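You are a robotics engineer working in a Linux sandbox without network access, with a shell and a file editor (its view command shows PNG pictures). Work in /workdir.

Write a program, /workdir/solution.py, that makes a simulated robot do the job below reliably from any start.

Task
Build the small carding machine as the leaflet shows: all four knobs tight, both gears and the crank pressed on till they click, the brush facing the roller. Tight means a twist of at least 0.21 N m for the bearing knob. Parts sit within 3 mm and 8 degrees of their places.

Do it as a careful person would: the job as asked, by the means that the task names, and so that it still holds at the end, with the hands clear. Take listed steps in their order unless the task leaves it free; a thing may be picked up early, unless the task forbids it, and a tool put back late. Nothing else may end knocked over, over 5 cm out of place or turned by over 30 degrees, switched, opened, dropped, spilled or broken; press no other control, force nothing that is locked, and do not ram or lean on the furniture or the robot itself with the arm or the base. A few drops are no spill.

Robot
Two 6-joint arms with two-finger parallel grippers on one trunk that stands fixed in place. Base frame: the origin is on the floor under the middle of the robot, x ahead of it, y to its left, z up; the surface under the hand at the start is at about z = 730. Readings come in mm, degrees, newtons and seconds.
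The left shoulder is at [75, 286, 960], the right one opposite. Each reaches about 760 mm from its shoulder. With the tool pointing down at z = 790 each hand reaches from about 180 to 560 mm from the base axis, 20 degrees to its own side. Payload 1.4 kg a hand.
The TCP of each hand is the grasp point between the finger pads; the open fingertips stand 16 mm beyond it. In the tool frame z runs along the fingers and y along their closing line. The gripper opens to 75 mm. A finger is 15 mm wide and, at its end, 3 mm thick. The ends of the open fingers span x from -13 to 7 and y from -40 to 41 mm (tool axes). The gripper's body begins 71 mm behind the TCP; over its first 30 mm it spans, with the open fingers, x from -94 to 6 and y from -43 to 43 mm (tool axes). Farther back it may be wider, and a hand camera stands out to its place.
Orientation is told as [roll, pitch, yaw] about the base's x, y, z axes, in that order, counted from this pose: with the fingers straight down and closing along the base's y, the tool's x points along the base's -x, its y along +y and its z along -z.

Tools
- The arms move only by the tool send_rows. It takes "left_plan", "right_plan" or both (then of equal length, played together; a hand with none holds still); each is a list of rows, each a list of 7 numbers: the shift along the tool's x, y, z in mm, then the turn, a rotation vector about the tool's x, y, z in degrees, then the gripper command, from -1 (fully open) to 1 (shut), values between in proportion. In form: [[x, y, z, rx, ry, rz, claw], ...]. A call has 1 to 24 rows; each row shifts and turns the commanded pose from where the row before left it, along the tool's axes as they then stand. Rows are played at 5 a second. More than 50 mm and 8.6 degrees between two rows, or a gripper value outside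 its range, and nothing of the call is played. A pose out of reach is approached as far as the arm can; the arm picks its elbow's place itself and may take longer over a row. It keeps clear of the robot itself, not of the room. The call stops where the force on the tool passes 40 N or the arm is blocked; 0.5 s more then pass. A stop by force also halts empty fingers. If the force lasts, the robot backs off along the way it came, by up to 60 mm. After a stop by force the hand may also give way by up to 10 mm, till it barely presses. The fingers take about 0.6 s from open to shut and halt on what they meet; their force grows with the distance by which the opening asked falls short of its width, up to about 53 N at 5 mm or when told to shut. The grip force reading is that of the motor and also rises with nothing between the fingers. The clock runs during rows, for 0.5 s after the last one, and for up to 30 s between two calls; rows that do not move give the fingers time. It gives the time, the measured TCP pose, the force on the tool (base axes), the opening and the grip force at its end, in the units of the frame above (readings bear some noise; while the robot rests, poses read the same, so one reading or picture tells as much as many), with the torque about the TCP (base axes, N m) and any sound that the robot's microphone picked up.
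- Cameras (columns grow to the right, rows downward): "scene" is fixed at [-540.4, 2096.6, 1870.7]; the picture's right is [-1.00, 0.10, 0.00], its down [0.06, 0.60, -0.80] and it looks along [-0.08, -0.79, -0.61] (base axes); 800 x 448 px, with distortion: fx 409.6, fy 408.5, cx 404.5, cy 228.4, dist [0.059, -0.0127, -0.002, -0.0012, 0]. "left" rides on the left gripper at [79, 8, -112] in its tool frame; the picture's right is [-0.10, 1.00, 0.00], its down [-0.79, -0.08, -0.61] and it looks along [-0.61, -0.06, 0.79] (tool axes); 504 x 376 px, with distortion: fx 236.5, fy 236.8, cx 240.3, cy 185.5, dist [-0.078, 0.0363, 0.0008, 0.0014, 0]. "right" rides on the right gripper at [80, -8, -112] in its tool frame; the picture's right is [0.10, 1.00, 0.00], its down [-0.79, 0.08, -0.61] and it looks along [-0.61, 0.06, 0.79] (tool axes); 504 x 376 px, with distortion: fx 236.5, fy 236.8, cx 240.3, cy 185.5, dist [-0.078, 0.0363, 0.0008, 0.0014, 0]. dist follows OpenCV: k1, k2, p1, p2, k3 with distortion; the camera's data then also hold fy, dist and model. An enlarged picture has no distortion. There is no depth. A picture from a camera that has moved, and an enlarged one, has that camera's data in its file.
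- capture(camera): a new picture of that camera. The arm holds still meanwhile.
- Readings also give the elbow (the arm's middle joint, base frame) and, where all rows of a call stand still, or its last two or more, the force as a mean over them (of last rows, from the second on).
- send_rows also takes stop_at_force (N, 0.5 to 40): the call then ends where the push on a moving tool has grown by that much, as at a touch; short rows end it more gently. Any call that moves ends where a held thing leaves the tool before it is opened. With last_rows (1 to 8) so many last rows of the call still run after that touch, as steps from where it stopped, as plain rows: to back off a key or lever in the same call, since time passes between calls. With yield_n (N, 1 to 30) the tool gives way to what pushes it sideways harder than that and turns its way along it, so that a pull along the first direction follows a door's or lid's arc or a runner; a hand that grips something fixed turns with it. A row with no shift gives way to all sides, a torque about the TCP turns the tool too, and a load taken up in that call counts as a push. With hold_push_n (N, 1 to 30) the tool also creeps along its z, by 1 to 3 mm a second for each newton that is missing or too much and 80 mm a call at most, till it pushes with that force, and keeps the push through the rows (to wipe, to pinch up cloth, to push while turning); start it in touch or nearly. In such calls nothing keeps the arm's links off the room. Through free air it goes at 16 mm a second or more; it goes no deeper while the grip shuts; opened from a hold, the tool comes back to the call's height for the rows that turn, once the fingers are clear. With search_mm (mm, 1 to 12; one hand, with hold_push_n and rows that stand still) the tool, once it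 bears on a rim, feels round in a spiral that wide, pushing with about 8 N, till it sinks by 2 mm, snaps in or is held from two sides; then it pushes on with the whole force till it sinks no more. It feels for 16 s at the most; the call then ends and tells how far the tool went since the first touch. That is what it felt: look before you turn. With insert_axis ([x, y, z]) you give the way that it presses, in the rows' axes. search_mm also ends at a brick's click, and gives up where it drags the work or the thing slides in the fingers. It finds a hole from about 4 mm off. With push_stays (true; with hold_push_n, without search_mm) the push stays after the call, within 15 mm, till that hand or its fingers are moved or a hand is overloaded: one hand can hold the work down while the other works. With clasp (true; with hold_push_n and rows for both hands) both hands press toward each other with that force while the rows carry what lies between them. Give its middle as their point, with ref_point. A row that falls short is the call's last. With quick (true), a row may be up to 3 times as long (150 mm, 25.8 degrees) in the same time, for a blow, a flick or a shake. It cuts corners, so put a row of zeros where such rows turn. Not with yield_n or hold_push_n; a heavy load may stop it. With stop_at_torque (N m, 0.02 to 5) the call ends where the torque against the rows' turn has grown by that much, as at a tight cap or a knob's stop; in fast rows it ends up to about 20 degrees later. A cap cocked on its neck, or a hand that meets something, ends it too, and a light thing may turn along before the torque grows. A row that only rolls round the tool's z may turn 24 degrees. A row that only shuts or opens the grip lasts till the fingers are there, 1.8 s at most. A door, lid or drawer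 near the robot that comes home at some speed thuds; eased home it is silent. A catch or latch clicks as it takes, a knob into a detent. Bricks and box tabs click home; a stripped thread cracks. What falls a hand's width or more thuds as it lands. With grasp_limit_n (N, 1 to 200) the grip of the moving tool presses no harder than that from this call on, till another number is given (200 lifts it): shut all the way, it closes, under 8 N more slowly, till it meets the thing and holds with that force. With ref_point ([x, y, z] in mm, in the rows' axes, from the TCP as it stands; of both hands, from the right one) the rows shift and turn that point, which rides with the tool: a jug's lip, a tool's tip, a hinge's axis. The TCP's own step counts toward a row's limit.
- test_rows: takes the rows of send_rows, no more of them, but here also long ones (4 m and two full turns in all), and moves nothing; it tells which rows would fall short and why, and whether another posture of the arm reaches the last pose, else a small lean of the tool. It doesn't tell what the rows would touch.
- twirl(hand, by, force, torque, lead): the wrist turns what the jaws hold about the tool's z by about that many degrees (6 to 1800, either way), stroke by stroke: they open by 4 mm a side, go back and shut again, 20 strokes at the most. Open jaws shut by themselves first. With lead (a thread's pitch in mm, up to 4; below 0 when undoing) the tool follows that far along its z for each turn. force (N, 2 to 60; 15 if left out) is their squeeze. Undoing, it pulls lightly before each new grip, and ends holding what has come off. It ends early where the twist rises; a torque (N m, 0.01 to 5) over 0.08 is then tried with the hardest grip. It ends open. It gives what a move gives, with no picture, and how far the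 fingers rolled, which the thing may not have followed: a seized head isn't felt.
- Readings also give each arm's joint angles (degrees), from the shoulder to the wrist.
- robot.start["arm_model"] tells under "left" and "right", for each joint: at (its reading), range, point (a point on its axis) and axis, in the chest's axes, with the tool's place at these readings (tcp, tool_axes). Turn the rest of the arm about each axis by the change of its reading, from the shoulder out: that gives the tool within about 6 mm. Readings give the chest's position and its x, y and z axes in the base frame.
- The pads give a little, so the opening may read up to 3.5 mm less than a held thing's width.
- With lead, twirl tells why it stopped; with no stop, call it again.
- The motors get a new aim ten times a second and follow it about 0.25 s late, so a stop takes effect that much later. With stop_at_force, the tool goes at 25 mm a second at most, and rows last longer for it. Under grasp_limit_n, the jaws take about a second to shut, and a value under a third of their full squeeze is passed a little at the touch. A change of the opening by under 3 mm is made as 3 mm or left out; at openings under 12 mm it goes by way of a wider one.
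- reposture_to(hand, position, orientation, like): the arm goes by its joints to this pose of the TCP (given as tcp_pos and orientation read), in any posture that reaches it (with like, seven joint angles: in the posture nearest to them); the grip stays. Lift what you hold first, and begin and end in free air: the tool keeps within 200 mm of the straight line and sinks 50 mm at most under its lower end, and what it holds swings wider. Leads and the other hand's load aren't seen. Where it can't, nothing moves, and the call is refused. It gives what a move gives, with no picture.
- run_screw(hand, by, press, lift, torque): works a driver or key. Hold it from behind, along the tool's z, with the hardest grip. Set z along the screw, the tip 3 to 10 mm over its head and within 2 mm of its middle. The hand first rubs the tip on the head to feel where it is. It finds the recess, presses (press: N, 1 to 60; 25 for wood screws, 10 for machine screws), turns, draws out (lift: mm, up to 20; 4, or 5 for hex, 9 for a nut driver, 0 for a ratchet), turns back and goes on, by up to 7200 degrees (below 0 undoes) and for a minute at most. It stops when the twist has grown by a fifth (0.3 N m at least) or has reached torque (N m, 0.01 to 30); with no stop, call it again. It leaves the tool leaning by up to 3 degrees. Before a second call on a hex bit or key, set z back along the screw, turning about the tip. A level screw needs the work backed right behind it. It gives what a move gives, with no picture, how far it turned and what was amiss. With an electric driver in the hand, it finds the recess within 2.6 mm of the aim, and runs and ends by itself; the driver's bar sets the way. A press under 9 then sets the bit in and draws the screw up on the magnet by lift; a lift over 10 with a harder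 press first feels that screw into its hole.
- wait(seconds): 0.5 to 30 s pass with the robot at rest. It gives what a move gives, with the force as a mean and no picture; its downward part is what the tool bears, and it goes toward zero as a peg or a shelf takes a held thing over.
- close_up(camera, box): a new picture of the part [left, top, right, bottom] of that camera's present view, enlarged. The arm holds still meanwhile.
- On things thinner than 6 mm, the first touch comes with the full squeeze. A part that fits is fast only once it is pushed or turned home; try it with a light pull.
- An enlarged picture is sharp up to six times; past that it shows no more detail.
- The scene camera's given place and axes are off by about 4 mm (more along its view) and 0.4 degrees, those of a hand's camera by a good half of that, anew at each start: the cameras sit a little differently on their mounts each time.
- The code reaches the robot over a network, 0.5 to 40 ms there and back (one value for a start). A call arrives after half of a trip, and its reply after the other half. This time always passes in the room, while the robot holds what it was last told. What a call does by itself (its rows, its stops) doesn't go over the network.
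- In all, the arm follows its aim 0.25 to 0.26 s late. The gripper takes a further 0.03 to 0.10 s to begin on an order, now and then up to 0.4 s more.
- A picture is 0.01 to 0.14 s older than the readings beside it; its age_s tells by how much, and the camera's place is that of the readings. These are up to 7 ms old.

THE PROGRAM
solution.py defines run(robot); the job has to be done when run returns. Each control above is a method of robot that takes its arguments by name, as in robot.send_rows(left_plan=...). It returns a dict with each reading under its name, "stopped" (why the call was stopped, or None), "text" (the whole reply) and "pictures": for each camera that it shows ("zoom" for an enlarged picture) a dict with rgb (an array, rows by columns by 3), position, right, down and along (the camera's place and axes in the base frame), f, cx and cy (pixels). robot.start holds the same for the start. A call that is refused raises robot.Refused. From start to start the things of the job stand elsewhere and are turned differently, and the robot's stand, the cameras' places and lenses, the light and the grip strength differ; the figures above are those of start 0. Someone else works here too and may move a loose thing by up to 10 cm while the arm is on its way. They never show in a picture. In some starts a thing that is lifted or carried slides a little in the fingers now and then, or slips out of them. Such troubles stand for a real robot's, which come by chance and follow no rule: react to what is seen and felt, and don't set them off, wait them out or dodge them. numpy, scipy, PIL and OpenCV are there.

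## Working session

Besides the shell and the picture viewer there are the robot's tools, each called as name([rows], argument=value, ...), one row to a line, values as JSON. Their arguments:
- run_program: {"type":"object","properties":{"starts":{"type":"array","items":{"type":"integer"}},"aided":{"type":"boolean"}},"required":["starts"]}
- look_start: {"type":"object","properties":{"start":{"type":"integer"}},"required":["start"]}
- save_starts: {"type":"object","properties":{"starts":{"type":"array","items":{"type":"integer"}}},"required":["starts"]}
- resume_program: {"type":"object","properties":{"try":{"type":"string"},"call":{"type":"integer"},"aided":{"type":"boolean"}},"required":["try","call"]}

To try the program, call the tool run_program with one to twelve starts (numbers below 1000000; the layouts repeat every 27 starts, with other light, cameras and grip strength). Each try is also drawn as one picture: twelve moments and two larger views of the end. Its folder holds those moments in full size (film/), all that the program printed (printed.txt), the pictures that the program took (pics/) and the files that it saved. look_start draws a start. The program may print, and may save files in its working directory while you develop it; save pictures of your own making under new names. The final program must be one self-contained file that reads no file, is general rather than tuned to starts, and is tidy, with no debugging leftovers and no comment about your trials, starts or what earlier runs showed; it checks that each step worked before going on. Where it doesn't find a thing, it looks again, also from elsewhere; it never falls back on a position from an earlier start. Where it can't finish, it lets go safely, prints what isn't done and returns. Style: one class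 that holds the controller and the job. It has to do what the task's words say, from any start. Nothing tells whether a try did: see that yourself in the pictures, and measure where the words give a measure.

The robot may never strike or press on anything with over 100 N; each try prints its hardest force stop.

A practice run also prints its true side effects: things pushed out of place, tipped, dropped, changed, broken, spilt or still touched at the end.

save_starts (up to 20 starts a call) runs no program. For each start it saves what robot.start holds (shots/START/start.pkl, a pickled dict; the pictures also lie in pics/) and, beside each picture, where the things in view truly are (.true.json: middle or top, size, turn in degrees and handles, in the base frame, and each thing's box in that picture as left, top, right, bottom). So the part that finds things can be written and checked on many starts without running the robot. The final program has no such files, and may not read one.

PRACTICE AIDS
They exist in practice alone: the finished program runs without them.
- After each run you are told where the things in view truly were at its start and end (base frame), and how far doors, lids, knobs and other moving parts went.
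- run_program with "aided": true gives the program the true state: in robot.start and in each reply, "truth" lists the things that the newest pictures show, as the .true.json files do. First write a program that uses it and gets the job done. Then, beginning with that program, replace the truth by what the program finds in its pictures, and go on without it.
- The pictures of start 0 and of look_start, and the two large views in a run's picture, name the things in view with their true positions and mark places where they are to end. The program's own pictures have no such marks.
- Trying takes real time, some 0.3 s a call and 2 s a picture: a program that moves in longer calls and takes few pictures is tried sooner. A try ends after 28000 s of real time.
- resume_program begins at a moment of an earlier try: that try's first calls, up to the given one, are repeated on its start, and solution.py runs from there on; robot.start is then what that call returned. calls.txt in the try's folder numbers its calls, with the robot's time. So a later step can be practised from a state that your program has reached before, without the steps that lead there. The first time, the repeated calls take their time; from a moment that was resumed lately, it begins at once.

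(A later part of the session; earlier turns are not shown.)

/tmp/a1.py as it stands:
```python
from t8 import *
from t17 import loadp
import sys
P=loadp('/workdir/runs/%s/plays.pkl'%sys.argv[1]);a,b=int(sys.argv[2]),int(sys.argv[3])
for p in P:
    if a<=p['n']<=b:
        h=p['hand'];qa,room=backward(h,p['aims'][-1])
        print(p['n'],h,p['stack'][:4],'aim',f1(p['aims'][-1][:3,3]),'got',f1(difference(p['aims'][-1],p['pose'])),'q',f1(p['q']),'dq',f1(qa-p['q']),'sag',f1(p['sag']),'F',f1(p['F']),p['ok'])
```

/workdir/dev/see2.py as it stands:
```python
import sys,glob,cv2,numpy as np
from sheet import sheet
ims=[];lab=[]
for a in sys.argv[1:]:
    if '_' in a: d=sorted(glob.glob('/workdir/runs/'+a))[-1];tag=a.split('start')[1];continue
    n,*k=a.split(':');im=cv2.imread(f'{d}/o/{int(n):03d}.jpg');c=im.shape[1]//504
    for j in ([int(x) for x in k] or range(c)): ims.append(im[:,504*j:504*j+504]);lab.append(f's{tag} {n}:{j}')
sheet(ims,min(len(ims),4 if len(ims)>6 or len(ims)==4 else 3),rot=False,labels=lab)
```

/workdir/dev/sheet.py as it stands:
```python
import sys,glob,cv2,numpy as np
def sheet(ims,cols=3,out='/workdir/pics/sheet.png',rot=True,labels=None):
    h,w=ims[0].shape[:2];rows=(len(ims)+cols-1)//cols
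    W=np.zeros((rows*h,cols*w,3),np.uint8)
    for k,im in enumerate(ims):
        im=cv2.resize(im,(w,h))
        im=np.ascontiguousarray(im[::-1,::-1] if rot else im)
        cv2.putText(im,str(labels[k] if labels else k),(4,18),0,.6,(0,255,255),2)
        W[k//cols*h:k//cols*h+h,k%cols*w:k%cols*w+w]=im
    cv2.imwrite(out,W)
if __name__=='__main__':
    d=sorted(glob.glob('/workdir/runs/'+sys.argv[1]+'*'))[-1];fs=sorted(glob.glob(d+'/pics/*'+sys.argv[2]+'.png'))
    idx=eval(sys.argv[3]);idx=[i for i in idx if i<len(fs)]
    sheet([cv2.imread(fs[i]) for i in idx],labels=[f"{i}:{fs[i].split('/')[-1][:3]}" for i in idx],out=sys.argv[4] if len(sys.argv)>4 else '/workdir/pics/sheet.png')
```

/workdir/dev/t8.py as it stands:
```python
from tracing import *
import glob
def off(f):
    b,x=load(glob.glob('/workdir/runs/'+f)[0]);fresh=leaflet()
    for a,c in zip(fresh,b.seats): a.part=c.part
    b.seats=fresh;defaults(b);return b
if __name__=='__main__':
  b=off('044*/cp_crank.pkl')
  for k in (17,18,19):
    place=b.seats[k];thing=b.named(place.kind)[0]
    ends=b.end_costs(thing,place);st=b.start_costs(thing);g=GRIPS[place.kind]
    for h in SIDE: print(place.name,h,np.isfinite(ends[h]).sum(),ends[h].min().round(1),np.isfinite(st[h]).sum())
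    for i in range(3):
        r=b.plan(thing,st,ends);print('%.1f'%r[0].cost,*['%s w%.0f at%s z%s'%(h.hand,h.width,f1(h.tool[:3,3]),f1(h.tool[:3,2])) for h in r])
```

```bash
cd /workdir; cat dev/src/f_finding.py; sed -n 1,200p dev/src/d_state.py
```

```text
    # ------------------------------------------------------------ finding

    def surprise(self, view, without=()):
        """On a coarse raster: the depth of what is known, and how much better each stuff explains the colour."""
        tone = tones(cv2.resize(view.rgb, tuple(view.size // 4), interpolation=cv2.INTER_AREA))
        rows, columns = np.indices(tone.shape[:2])
        pixels = np.stack([columns, rows], -1).reshape(-1, 2) * 4 + 1.5
        camera = self.eye(view)
        rays = np.c_[(pixels - view.centre) / view.f, np.ones(len(pixels))] @ camera[:3, :3].T
        depth, expected = (v.reshape(rows.shape) for v in self.first_hits(camera[:3, 3], rays, without=without))
        likely = np.exp(-mismatch(tone[..., None, :], slice(None)) / 2) / STUFF_SPREAD.prod(2)
        likely = likely.transpose(2, 3, 0, 1)
        likely = likely + 0.1 * likely[:, ::-1] + 0.5 * likely[STUFF['any']].max(0) + 0.2
        known = [likely[k].max(0) * cv2.dilate(np.uint8(expected == k), np.ones((3, 3))) for k in np.unique(expected)]
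        ratio = np.clip(np.log(likely / np.max(known, 0)), -3, 3) * self.in_view(view, pixels).reshape(rows.shape)
        ratio = np.where((expected == STUFF['any']) & np.isfinite(depth), np.minimum(ratio, 0), ratio)
        return SimpleNamespace(view=view, camera=camera, rays=rays, depth=depth, ratio=ratio)

    def colour_score(self, model, poses, maps):
        """How well a model's skin at each pose explains colours that nothing known explains; 1 is a full view."""
        skin, score = model.skin, np.zeros(len(poses))
        shaded = (poses[:, 2, :3] @ skin.normal.T < 0.6).astype(int)
        for m in maps:
            relative = inverse(m.camera) @ poses
            middle = carry(relative, [model.centre])[:, 0]
            reach = m.view.size / 2 + (m.view.f * length(model.extent) / np.maximum(middle[:, 2:], 1))
            near = np.flatnonzero((np.abs(self.project(m.view, middle) - m.view.size / 2) < reach).all(1))
            point = carry(relative[near], skin.point)
            cell = np.floor(self.project(m.view, point) / 4).astype(int)
            inside = ((cell >= 0) & (cell < m.view.size // 4)).all(-1) & (point[..., 2] > 20)
            column, row = np.moveaxis(cell * inside[..., None], -1, 0)
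            facing = -(skin.normal @ np.swapaxes(relative[near, :3, :3], 1, 2) * unit(point)).sum(-1)
            shown = inside & (facing > 0) & (point[..., 2] < m.depth[row, column] + 8)
            score[near] += (m.ratio[skin.stuff, shaded[near], row, column] * facing * shown) @ skin.area
        return score / (0.75 * skin.area.sum())

    def heights(self):
        """A function that sets poses down on the bare bench or, where piled, on whatever is known to lie there."""
        bench = self.where(self.bench)
        x, y = grid(np.arange(-260, 400, 5.0), np.arange(-640, 700, 5.0))
        top = carry(bench, [1e5 * Z])[0]
        depth = self.first_hits(top, carry(bench, np.c_[x, y, 0 * x]) - top)[0]
        bare = np.where((np.abs(x) < 165) & (np.abs(y) < 440), 0.0, -9)
        levels = np.stack([bare, np.clip((1 - depth) * 1e5, -9, 140)]).reshape(2, 132, -1)
        levels[1] = cv2.erode(levels[1], np.ones((2, 2)))

        def set_down(model, poses, piled):
            points = carry(inverse(bench) @ poses, model.hull[::len(model.hull) // 120 + 1])
            i, j = np.moveaxis(np.clip(np.rint((points[..., :2] + [260, 640]) / 5), 0, [131, 267]).astype(int), -1, 0)
            return shifted(poses, (levels[piled[:, None], i, j] - points[..., 2]).max(1)[:, None] * Z)
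        return set_down

    def evolve(self, poses, tags, score, jitter, settle, apart):
        """Improve poses by random changes that shrink, keeping several distinct ones alive. Best first."""
        for scale in (1, 1, 0.8, 0.6, 0.45, 0.3, 0.2, 0.12, 0):
            poses = settle(poses, tags)
            merit, kept = score(poses), []
            order = np.argsort(-merit)
            while len(order) and len(kept) < 12 + 40 * scale:
                kept.append(order[0])
                order = order[length(difference(poses[order[:1]], poses[order]) / apart) > 1.1 - 0.6 * scale]
            parents = np.r_[kept, self.random.choice(kept, int(500 * (scale > 0)))].astype(int)
            change = self.random.normal(size=(len(parents), 6)) * jitter * scale * (np.arange(len(parents)) >= len(kept))[:, None]
            poses, tags = nudged(poses[parents], change), tags[parents]
        return poses, merit[kept]

    def candidates(self, model, views, near=None):
        """Poses at which a thing that has come to rest might lie, by its colours, with their scores."""
        maps, set_down = [self.surprise(view) for view in views], self.heights()
        level = self.where(self.bench)[2, 3] + np.sort(model.extent)[0]
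        common = np.bincount(model.skin.stuff, model.skin.area, len(STUFFS)) > 0.25 * model.skin.area.sum()
        seeds, weights = [], []
        for m in maps:
            ahead = np.minimum((level - m.camera[2, 3]) / np.minimum(m.rays[:, 2], -1e-3), m.depth.ravel())
            seeds.append(m.camera[:3, 3] + ahead[:, None] * m.rays)
            weights.append(np.maximum(cv2.blur(m.ratio[common].max((0, 1)), (2, 2)).ravel(), 0) ** 2 * (ahead / m.view.f) ** 2)
        seeds, weights = np.concatenate(seeds), np.concatenate(weights)
        spot = carry(inverse(self.where(self.bench)), seeds)
        weights = weights * (np.abs(spot[:, 0] - 40) < 260) * (np.abs(spot[:, 1]) < 620)
        weights *= 1 if near is None else np.exp(-(length(seeds - near) / 150) ** 2)
        if not weights.any():
            return [], []
        count, hull = 4000, ConvexHull(model.hull)
        corners = model.hull[hull.simplices]
        area = length(np.cross(corners[:, 1] - corners[:, 0], corners[:, 2] - corners[:, 0]))
        down = hull.equations[self.random.choice(len(area), count, p=area / area.sum()), :3]
        R = spin(2, self.random.uniform(0, 360, count)) @ turning(
            unit(np.cross(down, -Z) + 1e-6 * X) * np.degrees(np.arccos(np.clip(-down[:, 2:], -1, 1))))
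        R[::3] = Rotation.random(len(R[::3]), self.random).as_matrix()
        anchors = model.centre + 0.4 * model.extent * self.random.uniform(-1, 1, (count, 3))
        places = seeds[self.random.choice(len(seeds), count, p=weights / weights.sum())]
        poses, centred = pose(places + (R @ (model.centre - anchors)[..., None])[..., 0], R), pose(-model.centre)
        size = length(model.extent)
        tilt, yaw = np.minimum(12, 300 / size), np.minimum(25, 700 / size)
        found, merit = self.evolve(
            poses, (self.random.uniform(size=count) < 0.25).astype(int),
            lambda T: self.colour_score(model, T @ centred, maps) - 0.004 * (T[:, 2, 3] - level),
            np.array([3 + size / 12] * 3 + [tilt, tilt, yaw]),
            lambda T, piled: set_down(model, T @ centred, piled) @ inverse(centred), np.array([8 + size / 6] * 3 + [70] * 3))
        return found @ centred, merit

    def try_pose(self, thing, T, views, doubt):
        """Fit a thing to views from a guess. Gives the evidence for it, its support and the state reached."""
        before = self.snapshot()
        self.believe(thing, thing.parent, inverse(self.where(thing.parent)) @ T, doubt)
        thing.support = thing.evidence = 0.0
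        self.match(views, self.with_riders(thing))
        trial = SimpleNamespace(evidence=thing.evidence + self.notch_evidence(thing, self.where(thing), views),
                                support=thing.support, pose=self.where(thing), state=self.snapshot())
        self.restore(before)
        return trial

    def notch_evidence(self, thing, T, views):
        """How far the places where a bar at pose T has its notches stand out more than the plain wood beside them."""
        notches, total = thing.model.notches, 0.0
        for view in views if notches else ():
            camera = self.eye(view)
            points = carry(T, notches.point + np.array([0, -12, 12, -24, 24])[:, None, None] * Y)
            rays, seen = points[:3] - camera[:3, 3], carry(inverse(camera), points)
            pixels = self.project(view, seen)
            free = self.first_hits(camera[:3, 3], rays.reshape(-1, 3), without=[thing])[0].reshape(3, -1) > 1
            shown = (free & self.in_view(view, pixels[:3])).all(0)
            facing = -(notches.normal @ T[:3, :3].T * unit(rays[0])).sum(1)
            smooth = cv2.GaussianBlur(view.rgb, (0, 0), 1)
            tone = tones(cv2.remap(smooth, np.float32(pixels), None, cv2.INTER_LINEAR)) * [1, 1.5, 1.5]
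            contrast = length(tone[1:3] - tone[0]).min(0) - length(tone[3:] - tone[1:3]).min(0)
            weight = np.clip(facing * view.f / np.maximum(seen[0, :, 2], 1) - 0.25, 0, 1) * shown
            total += weight @ (np.clip(contrast / 0.12, 0, 1) - 0.25)
        return total

    def best_guise(self, thing, trial, views):
        """The best of a fit and of the fits of the thing's other guises at the same place, and by what margin."""
        centre = pose(thing.model.centre)
        others = [self.try_pose(thing, trial.pose @ centre @ pose(R=R) @ inverse(centre), views, [1.5, 1.5, 1, 3, 3, 1])
                  for R in thing.model.guises[1:]]
        trials = [trial] + others
        merit = np.array([t.evidence + 0.5 * t.pose[2, 2] for t in trials])
        if thing.left_at:
            upward = (self.where(thing.left_at[0]) @ thing.left_at[1])[2, :3]
            merit += [8 * (t.pose[2, :3] @ upward > 0.9) for t in trials]
        thing.margin = merit.max() - np.sort(np.r_[-np.inf, merit])[-2]
        return trials[merit.argmax()]

    def find(self, thing, views, near=None):
        """Search kept views for a loose thing: by its colours, where it was last, and where a hand left it."""
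        model, tried, trials = thing.model, [], []
        guesses = [] if thing.lost else [(self.where(thing), 0.3)]
        if thing.left_at:
            guesses.append((self.where(thing.left_at[0]) @ thing.left_at[1], 0.3))
        thing.lost, thing.parent = True, self.bench
        poses, scores = self.candidates(model, views, near)
        for T, score in zip(poses, scores):
            if score > max(0.15, 0.4 * scores[0]) and len(tried) < 5 and all(
                    distance(model, carry(inverse(other) @ T, model.hull)).max() > 7 for other in tried):
                tried.append(T)
                guesses.append((T, score))
        for T, score in guesses:
            trial = self.try_pose(thing, T, views, [4, 4, 1.5, 7, 7, min(10, 400 / length(model.extent))])
            trials += [(trial.evidence + 3 * score, trial)] if trial.support > FOUND else []
        best = self.best_guise(thing, max(trials, key=lambda item: item[0])[1], views) if trials else None
        thing.lost = best is None or best.support < FOUND or best.evidence < 1.5
        if not thing.lost:
            self.restore(best.state)
            self.loosen(thing, [1, 1, 0.5, 1, 1, 0.5])
            thing.support = best.support
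        return not thing.lost

    def find_bench(self, views):
        """Find the board by its colours, then let its edges and those of the things on it set the arms right."""
        maps = [self.surprise(view) for view in views]
        marks = [(MODELS['bench'], np.eye(4), 4)] + [(t.model, t.local, 1) for t in (self.frame, self.named('large gear')[0])]
        x, y, yaw = grid(np.arange(300, 720, 40), np.arange(-320, 400, 40), np.arange(-24, 25, 8))
        poses, _ = self.evolve(pose(np.c_[x, y, 0 * x + BOARD_HEIGHT], spin(2, yaw)), 0 * x,
                               lambda T: sum(share * self.colour_score(m, T @ local, maps) for m, local, share in marks),
                               np.array([20, 20, 0, 0, 0, 3]), lambda T, _: T, np.array([40] * 3 + [8] * 3))
        start = self.snapshot()
        for T in poses:
            self.bench.local = T
            for thing in self.things:
                thing.lost = False
            if all(self.match([view], self.things)[0] > LIKELY for view in views):
                return True
            self.restore(start)
        for thing in self.things:
            thing.lost = True
        return False

    def find_frame(self):
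        """Look at the frame with both cameras and fit it anew, since it may have been moved. Gives the views."""
        frame, views = self.frame, []
        points = carry(self.where(frame), frame.model.centre + (frame.model.extent + [40, 0, 0]) * CUBE * [1, 1, 0.5])
        last, slide = self.where(frame), np.array([1, 1, 0, 0, 0, 0.35])
        for hand in 2 * self.hands_for(points):
            if len(views) < 2:
                self.believe(frame, self.bench, frame.local, 4 * slide)
                with contextlib.suppress(Trouble):
                    views.append(self.look_at(hand, points, (300, 380, 460), self.with_riders(frame), [v.sight for v in views]))
        if not views:
            raise Trouble('there is no place to see the frame from')
        maps = [self.surprise(view, without=self.with_riders(frame)) for view in views]
        poses, _ = self.evolve(nudged(last, 40 * slide * self.random.normal(size=(600, 6))), np.zeros(600),
                               lambda T: self.colour_score(frame.model, T, maps), 10 * slide, lambda T, _: T,
                               np.array([15] * 3 + [6] * 3))
        trials = [self.try_pose(frame, T, views, 4 * slide + 0.03) for T in [last, self.where(frame), *poses[:4]]]
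        self.restore(max(trials, key=lambda trial: trial.evidence).state)
        self.loosen(frame, BUDGE)
        frame.checked = True
        return views

    def hands_for(self, points):
        """The free hands, the one nearest to the points first."""
        return sorted((hand for hand in SIDE if not self.arms[hand].load),
                      key=lambda hand: length(points.mean(0) - SHOULDER * [1, SIDE[hand], 1]))

    def survey(self):
        """Look over the whole bench, each round from other sides, till nothing is missing."""
        x, y = grid([-115, -40, 40, 115], [-135, -45, 45, 135])
        tiles = [(a, side * b) for side in (1, -1) for a, b in ((-90, 130), (130, 130), (130, 390), (-90, 390))]
        views, sights = [], {tile: [] for tile in tiles}
        for _ in range(3):
            for tile in tiles:
                points = carry(self.where(self.bench), np.c_[x + tile[0], y + tile[1], 0 * x + 10])
                for hand in self.hands_for(points):
                    with contextlib.suppress(Trouble):
                        views.append(self.look_at(hand, points, (330, 400, 480), unlike=sights[tile]))
                        sights[tile].append(views[-1].sight)
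                        break
            for thing in self.things:
                if thing.lost:
                    thing.checked = False
                    self.find(thing, views)
            if not any(thing.lost for thing in self.things):
                return

    def inspect(self, thing, views):
        """Add close views, from two new sides, of where a part is thought to lie; then of what is round that place."""
        cloud = carry(self.where(thing), thing.model.cloud)
        middle, size = cloud.mean(0), length(thing.model.extent)
        ground = np.r_[middle[:2], self.where(self.bench)[2, 3] + 15] + 130 * CUBE * [1, 1, 0]
        for points, ranges in ((np.r_[cloud, middle + 30 * CUBE], size + np.array([150, 200, 270])), (ground, (330, 400))):
            for _ in range(2):
                hand = self.hands_for(points)[0]
                views.append(self.look_at(hand, points, ranges, [thing], [view.sight for view in views]))
            if self.find(thing, views, middle):
                thing.checked = points is not ground and thing.margin > 8
                return
        self.survey()
        if thing.lost:
            raise Trouble(f'the {thing.kind} is not to be seen')

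    def make_sure(self, thing):
        """Inspect a part till it has been seen from close by, and it is clear which way up it lies."""
        views = []
        for _ in range(3):
            if not thing.checked and not isinstance(thing.parent, str):
                self.inspect(thing, views)

    def named(self, kind):
        return [thing for thing in self.things if thing.kind == kind]

# ---------------------------------------------------------------- the controller and the job

# An arm's part of the filter state: joint offsets, joint flex per N m, arm mount, camera mount, and what holds
# for the present posture only: the joints' play and a shift of the tool.
OFFSET, FLEX, BASE, MOUNT, PLAY, SHIFT = (slice(k, k + 6) for k in range(0, 36, 6))
PASSING = slice(PLAY.start, None)
USUAL_FLEX = np.array([0, 0.05, 0.05, 0.5, 0.7, 0.7])
ARM_DOUBT = np.r_[[1.5, 1.5, 1.5, 3, 3, 3], 0.4 * USUAL_FLEX + 0.001, [3.0] * 3, [1.2] * 3, [1.6] * 3, [0.3] * 3,
                  [0.1, 0.07, 0.07, 0.13, 0.13, 0.15], [1.1] * 3]

TRIES = 6  # how often a seat is tried before the job is given up
FOUND = 0.55  # the share of its edges that must show for a thing to count as seen
LIKELY = 0.45  # the share that is enough where the thing is expected
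GLARE = 205  # from this brightness on, metal shows no colour
SLIP = np.array([1.2, 0.15, 1.2, 0.4, 2.5, 0.4])  # how a held part may have moved in the fingers between two looks
BUDGE = np.array([0.6, 0.6, 0, 0, 0, 0.15])  # how the frame may have moved after a touch


class Trouble(Exception):
    """A step did not go as planned."""


class CardingMachineBuilder:
    def __init__(self, robot):
        self.robot = robot
        self.reading = robot.start
        self.random = np.random.default_rng(0)
        self.things = []
        self.seats = leaflet()
        self.clicked = False
        self.whim = np.zeros(3)
        self.cov = np.zeros((0, 0))
        self.arms = {}
        for hand in SIDE:
            lens = robot.start['pictures'][hand]
            read = self.read_pose(hand)
            self.arms[hand] = SimpleNamespace(
                slot=self.new_slot(ARM_DOUBT), errors=np.zeros(len(ARM_DOUBT)), lens=lens, gain=np.ones(3),
                mount=inverse(read) @ self.picture_pose(lens), aim=read, sag=np.zeros(6), claw=-1.0, load=None, width=0.0,
                joints=self.read_joints(hand))
        self.bench = self.add_thing('bench', None, np.eye(4), [25, 30, 3, 0.1, 0.1, 3])
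        self.frame = self.add_thing('frame', self.bench, FRAME_HOME, [1, 1, 0.1, 0.05, 0.05, 0.3])
        for kind, place in HOLDERS:
            self.add_thing(kind, self.bench, pose(place), [0.7, 0.7, 0.3, 1, 1, 1])

    # ------------------------------------------------------------ what is believed

    def new_slot(self, doubt):
        start = len(self.cov)
        self.cov = np.pad(self.cov, (0, len(doubt)))
        self.cov[start:, start:] = np.diag(np.square(doubt))
        return slice(start, len(self.cov))

    def add_thing(self, kind, parent, local, doubt):
        """Enter a thing that rides on parent: a thing, a hand's name, or None for the room."""
        thing = SimpleNamespace(kind=kind, model=MODELS[kind], parent=parent, local=local, slot=self.new_slot(doubt),
                                lost=True, checked=True, left_at=None, support=0.0, mass=0.0, evidence=0.0,
                                margin=0.0)
        self.things.append(thing)
        return thing

    def believe(self, thing, parent, local, doubt):
        """Replace what is known of a thing's place."""
        thing.parent, thing.local, thing.lost = parent, local, False
        self.cov[thing.slot] = self.cov[:, thing.slot] = 0
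        self.loosen(thing, doubt)

    def loosen(self, thing, doubt, pivot=None):
        """Add doubt along and about the parent's axes; the turns are about the pivot or the thing's origin."""
        spread = np.diag(np.array(doubt, float))
        if pivot is not None:
            spread[:3, 3:] = np.cross(np.radians(spread[3:, 3:]), thing.local[:3, 3] - pivot).T
        self.cov[thing.slot, thing.slot] += spread @ spread.T

    def mistrust(self, hand):
        """Allow for the tool standing much farther from its readings than is usual."""
        entries = np.arange(len(self.cov))[self.arms[hand].slot][PASSING]
        self.cov[entries, entries] += np.square(4 * ARM_DOUBT[PASSING])

    def read_pose(self, hand):
        R = Rotation.from_euler('xyz', self.reading[hand + '_orientation'], degrees=True).as_matrix()
        return pose(self.reading[hand + '_tcp_pos'], R @ DOWN)

    def read_joints(self, hand):
        return np.delete(self.reading[hand + '_joint angles'], 2)

    def opening(self, hand):
        return self.reading[hand + '_width']

    @staticmethod
    def picture_pose(picture):
        u, _, vt = np.linalg.svd(np.column_stack([picture['right'], picture['down'], picture['along']]))
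        return pose(picture['position'], u @ vt)

    def joint_error(self, hand, q):
        errors = self.arms[hand].errors
        return errors[OFFSET] + errors[PLAY] + (USUAL_FLEX + errors[FLEX]) * weight_torques(hand, q)

    def base_error(self, hand):
        shoulder, errors = pose(SHOULDER * [1, SIDE[hand], 1]), self.arms[hand].errors
        return shifted(nudged(shoulder, errors[BASE]), errors[SHIFT]) @ inverse(shoulder)

    def tool_at(self, hand, q):
        return self.base_error(hand) @ forward(hand, q)[0]

    def joints_for(self, hand, tools):
        """True joint angles for true tool poses, and the room that is left, also to what the robot reads."""
        q, room = backward(hand, inverse(self.base_error(hand)) @ tools)
        return q, np.minimum(room, slack(q - self.arms[hand].errors[OFFSET]))

    def joints(self, hand):
        q = self.read_joints(hand)
        return q + self.joint_error(hand, q)

    def where(self, what):
        """The true pose of a thing or of a hand's tool."""
        if what is None:
            return np.eye(4)
        if isinstance(what, str):
            read, true = forward(what, [self.read_joints(what), self.joints(what)])[0]
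            return self.base_error(what) @ true @ inverse(read) @ self.read_pose(what)
        return self.where(what.parent) @ what.local

    def sensitivity(self, what):
        """How a thing or a tool moves with each entry of the filter state, as twists."""
        M = np.zeros((6, len(self.cov)))
        if isinstance(what, str):
            _, points, axes = forward(what, self.joints(what))
            each = np.radians(np.c_[np.cross(points, axes), axes]).T
            flex = each * weight_torques(what, self.read_joints(what))
            M[:, self.arms[what].slot] = np.c_[each, flex, twists(points[0]), np.zeros((6, 6)), each, np.eye(6, 3)]
        elif what is not None:
            parent = self.where(what.parent)
            M = self.sensitivity(what.parent)
            M[:, what.slot] = twists((parent @ what.local)[:3, 3], parent[:3, :3])
        return M

    def camera(self, hand):
        arm = self.arms[hand]
        return self.where(hand) @ nudged(arm.mount, arm.errors[MOUNT])

    def camera_sensitivity(self, hand):
        M = self.sensitivity(hand)
        M[:, self.arms[hand].slot][:, MOUNT] = twists(self.camera(hand)[:3, 3], self.where(hand)[:3, :3])
        return M

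    def correct(self, change):
        for arm in self.arms.values():
            arm.errors = arm.errors + change[arm.slot]
        for thing in self.things:
            if change[thing.slot].any():
                thing.local = nudged(thing.local, change[thing.slot])

    def snapshot(self):
        return self.cov.copy(), [a.errors for a in self.arms.values()], [t.local for t in self.things]

    def restore(self, snapshot):
        self.cov = snapshot[0].copy()
        for arm, errors in zip(self.arms.values(), snapshot[1]):
            arm.errors = errors
        for thing, local in zip(self.things, snapshot[2]):
            thing.local = local

    def take_reading(self, reply):
        """Keep a move's readings. What was learned for one posture fades as the joints turn."""
        self.reading = reply
        self.clicked |= 'snap' in reply.get('heard', '')
        for hand, arm in self.arms.items():
            q = self.read_joints(hand)
            travel = np.abs(q - arm.joints)
            keep = np.exp(-np.r_[travel / 6 + travel.max() / 30, [travel[:3].max() / 60] * 3])
            entries = np.arange(len(self.cov))[arm.slot][PASSING]
            arm.joints, arm.errors = q, arm.errors.copy()
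            arm.errors[PASSING] *= keep
            self.cov[entries] *= keep[:, None]
            self.cov[:, entries] *= keep
            self.cov[entries, entries] += (1 - keep ** 2) * ARM_DOUBT[PASSING] ** 2
```

```bash
cd /workdir/dev; export PYTHONPATH=/workdir/dev:$PYTHONPATH; python3 /tmp/a1.py 058_start74 477 505 | cut -c1-200; python3 /tmp/a1.py 058_start74 234 240 | cut -c1-200; python3 see2.py 058_start74 54 91 94 95 96 98 99
```

```text
478 left ['trace', 'trace', 'glide', 'settle'] aim [587.6 104.5 835.0] got [0.0 -0.9 -2.7 0.0 0.3 -0.1] q [8.6 56.0 68.6 24.3 36.5 -46.4] dq [-0.0 -0.6 0.6 -0.4 -0.0 0.0] sag [-0.1 -0.8 0.6 -0.3 0.0 0
479 left ['fingers', 'fingers', 'grasp', 'f'] aim [587.6 104.5 835.0] got [-0.8 -1.4 -2.6 -0.4 2.2 1.2] q [8.7 56.0 68.7 23.9 36.5 -43.8] dq [-0.1 -0.6 0.5 -0.0 -0.0 -2.6] sag [-0.1 -0.8 0.6 -0.3 0.0 
480 left ['trace', 'trace', 'glide', 'grasp'] aim [587.1 103.1 886.0] got [0.4 1.2 -30.5 3.3 2.6 2.6] q [9.3 53.7 66.0 29.3 40.4 -41.5] dq [-0.7 -2.4 -0.9 1.9 -4.2 -2.3] sag [-0.1 -0.8 0.6 -0.3 0.0 0.
482 left ['trace', 'trace', 'glide', 'go_to'] aim [587.5 104.6 925.8] got [4.8 -2.6 -43.6 3.9 0.4 1.1] q [10.4 52.6 60.2 36.2 44.5 -41.4] dq [-1.2 -3.1 -2.4 4.6 -4.4 -0.1] sag [-0.1 -0.8 0.6 -0.3 0.0 
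483 left ['follow', 'follow', 'go_to', 'travel'] aim [586.4 103.9 909.1] got [-3.0 -3.8 -34.4 2.8 2.5 1.0] q [11.2 45.6 76.9 19.3 46.6 -38.3] dq [-1.2 -3.1 -0.6 0.9 -3.3 -0.4] sag [0.0 0.0 0.0 0.0 0.0
484 left ['trace', 'trace', 'glide', 'go_to'] aim [586.3 103.6 876.6] got [-0.5 -1.9 -3.1 0.5 0.5 0.3] q [10.3 45.3 79.5 14.6 44.1 -38.3] dq [-0.3 -0.3 0.2 -0.2 -0.7 -0.3] sag [0.0 0.0 0.0 0.0 0.0 0.0
485 right ['follow', 'follow', 'go_to', 'post_watcher'] aim [563.8 -14.4 946.7] got [0.2 -0.6 3.1 -0.0 -0.1 0.1] q [24.7 39.8 68.2 28.0 81.4 32.5] dq [0.1 0.1 0.5 -0.5 0.1 0.2] sag [0.0 0.0 0.0 0.0 0.
488 left ['trace', 'trace', 'glide', 'settle'] aim [587.6 105.4 873.3] got [-2.5 -3.0 -1.9 0.1 1.3 -0.1] q [8.5 44.2 89.7 -5.0 37.7 -29.7] dq [-0.4 -0.2 0.4 -1.2 -0.0 -0.4] sag [0.0 0.0 0.0 0.0 0.0 0.
489 left ['trace', 'trace', 'glide', 'settle'] aim [587.5 106.2 872.0] got [-2.6 -3.7 -0.9 -0.2 1.5 -0.1] q [8.4 44.2 90.0 -5.5 37.7 -29.8] dq [-0.4 -0.2 0.5 -1.2 -0.1 -0.8] sag [-0.2 -0.0 0.4 -0.6 0.
490 left ['trace', 'trace', 'glide', 'settle'] aim [588.3 108.0 871.2] got [-3.9 -5.4 0.9 -0.6 1.1 -0.2] q [8.5 43.8 91.0 -7.1 37.7 -29.5] dq [-0.6 0.2 -0.3 0.1 0.1 -1.4] sag [-0.3 -0.0 0.6 -0.9 0.2 -
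491 left ['trace', 'trace', 'glide', 'settle'] aim [589.4 109.7 869.7] got [-4.6 -6.9 2.7 -0.8 0.8 -0.4] q [8.4 43.9 90.6 -6.4 37.6 -30.0] dq [-0.6 0.4 -0.5 0.4 0.4 -1.3] sag [-0.5 0.3 -0.0 0.1 0.4 -1
492 left ['trace', 'trace', 'glide', 'settle'] aim [590.2 111.2 867.9] got [-5.1 -8.5 5.0 -0.9 0.7 -0.6] q [8.4 43.9 90.3 -6.0 37.7 -30.0] dq [-0.8 0.7 -0.5 0.4 0.4 -1.5] sag [-0.6 0.6 -0.4 0.6 0.5 -1
493 left ['trace', 'trace', 'glide', 'settle'] aim [590.8 112.8 865.8] got [-5.0 -9.8 7.8 -0.8 0.3 -1.1] q [8.4 43.9 89.9 -5.2 37.6 -30.8] dq [-0.9 0.9 -0.2 -0.3 0.7 -0.8] sag [-0.7 0.8 -0.4 0.6 0.7 -
494 left ['trace', 'trace', 'glide', 'settle'] aim [590.8 114.2 863.2] got [-4.6 -10.9 10.0 -0.9 -0.0 -1.6] q [8.3 44.1 89.7 -5.2 37.4 -30.8] dq [-0.9 1.0 0.3 -0.8 1.0 -0.4] sag [-0.9 1.0 -0.1 0.1 0.8
501 left ['trace', 'trace', 'glide', 'settle'] aim [591.7 117.5 857.9] got [-3.6 -12.1 12.0 -1.5 0.7 -1.3] q [6.2 47.3 97.3 -32.1 30.8 -17.3] dq [-1.0 0.9 0.4 0.3 0.9 -2.5] sag [-0.9 1.0 0.2 -0.3 1.2 
502 left ['trace', 'trace', 'glide', 'settle'] aim [590.0 117.1 855.1] got [-1.4 -11.6 15.4 -1.7 -0.2 -1.3] q [6.2 47.2 97.3 -31.9 30.6 -18.9] dq [-0.9 1.0 0.4 1.1 1.0 -2.5] sag [-0.9 0.6 0.3 1.0 1.1 
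503 left ['trace', 'trace', 'glide', 'settle'] aim [588.5 117.2 853.0] got [0.0 -11.5 17.5 -1.7 -0.8 -1.4] q [6.2 47.2 97.2 -31.6 30.6 -19.2] dq [-0.9 1.0 0.6 1.4 1.1 -2.4] sag [-0.9 0.3 0.4 2.0 1.1 -
504 left ['ease', 'settle', 'settle', 'engage'] aim [593.1 115.5 862.3] got [-4.6 -10.6 9.3 -1.3 0.9 -1.3] q [6.2 47.3 97.2 -32.2 30.6 -17.6] dq [-0.8 0.7 0.2 -0.0 0.9 -2.1] sag [-0.9 1.0 0.2 -0.3 1.2
505 left ['trace', 'trace', 'glide', 'go_to'] aim [594.0 115.2 894.9] got [-7.2 -12.3 -12.9 -0.5 2.8 -0.5] q [6.7 45.1 96.9 -28.2 32.0 -16.2] dq [-1.4 -1.2 -0.4 0.5 -0.4 -1.9] sag [-0.9 1.0 0.2 -0.3 1
234 left ['trace', 'trace', 'glide', 'settle'] aim [613.4 266.9 838.5] got [11.5 3.2 4.1 0.1 -2.9 -0.1] q [-4.0 60.2 49.4 53.4 51.6 -81.4] dq [0.3 -0.2 0.6 2.3 0.3 0.4] sag [0.3 -0.5 1.5 0.3 0.2 0.3] 
235 left ['trace', 'trace', 'glide', 'settle'] aim [610.0 266.4 838.4] got [11.4 3.0 5.9 0.1 -2.9 -0.1] q [-3.9 60.3 48.5 55.2 51.6 -81.3] dq [0.3 -0.1 0.9 1.8 0.3 0.5] sag [0.3 -0.3 1.0 1.6 0.2 0.4] 
237 left ['trace', 'trace', 'glide', 'settle'] aim [614.9 247.7 814.6] got [12.1 2.1 10.9 -0.1 -3.4 -0.2] q [-1.7 60.2 53.5 47.0 52.6 -77.8] dq [0.3 0.5 0.7 1.9 0.3 0.6] sag [0.3 -0.3 1.0 1.6 0.2 0.4]
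238 left ['trace', 'trace', 'glide', 'settle'] aim [614.4 248.2 810.2] got [12.9 1.6 13.6 -0.1 -3.9 -0.4] q [-1.7 60.3 53.7 46.6 52.6 -77.8] dq [0.2 1.0 0.2 2.3 0.3 0.7] sag [0.3 0.3 0.7 1.7 0.3 0.5] 
239 left ['ease', 'settle', 'settle', 'grasp'] aim [616.8 247.2 819.5] got [10.3 2.5 4.8 -0.0 -2.5 -0.1] q [-1.7 60.2 53.7 46.8 52.6 -77.8] dq [0.3 -0.2 1.0 1.5 0.2 0.4] sag [0.3 -0.3 1.0 1.6 0.2 0.4]
240 left ['trace', 'trace', 'glide', 'go_to'] aim [617.4 214.2 853.9] got [-1.1 0.8 -4.3 -0.3 0.6 -0.2] q [2.1 58.1 51.5 51.4 53.7 -73.3] dq [0.2 -0.7 0.4 -0.5 0.5 0.3] sag [0.3 -0.3 1.0 1.6 0.2 0.4] 
```

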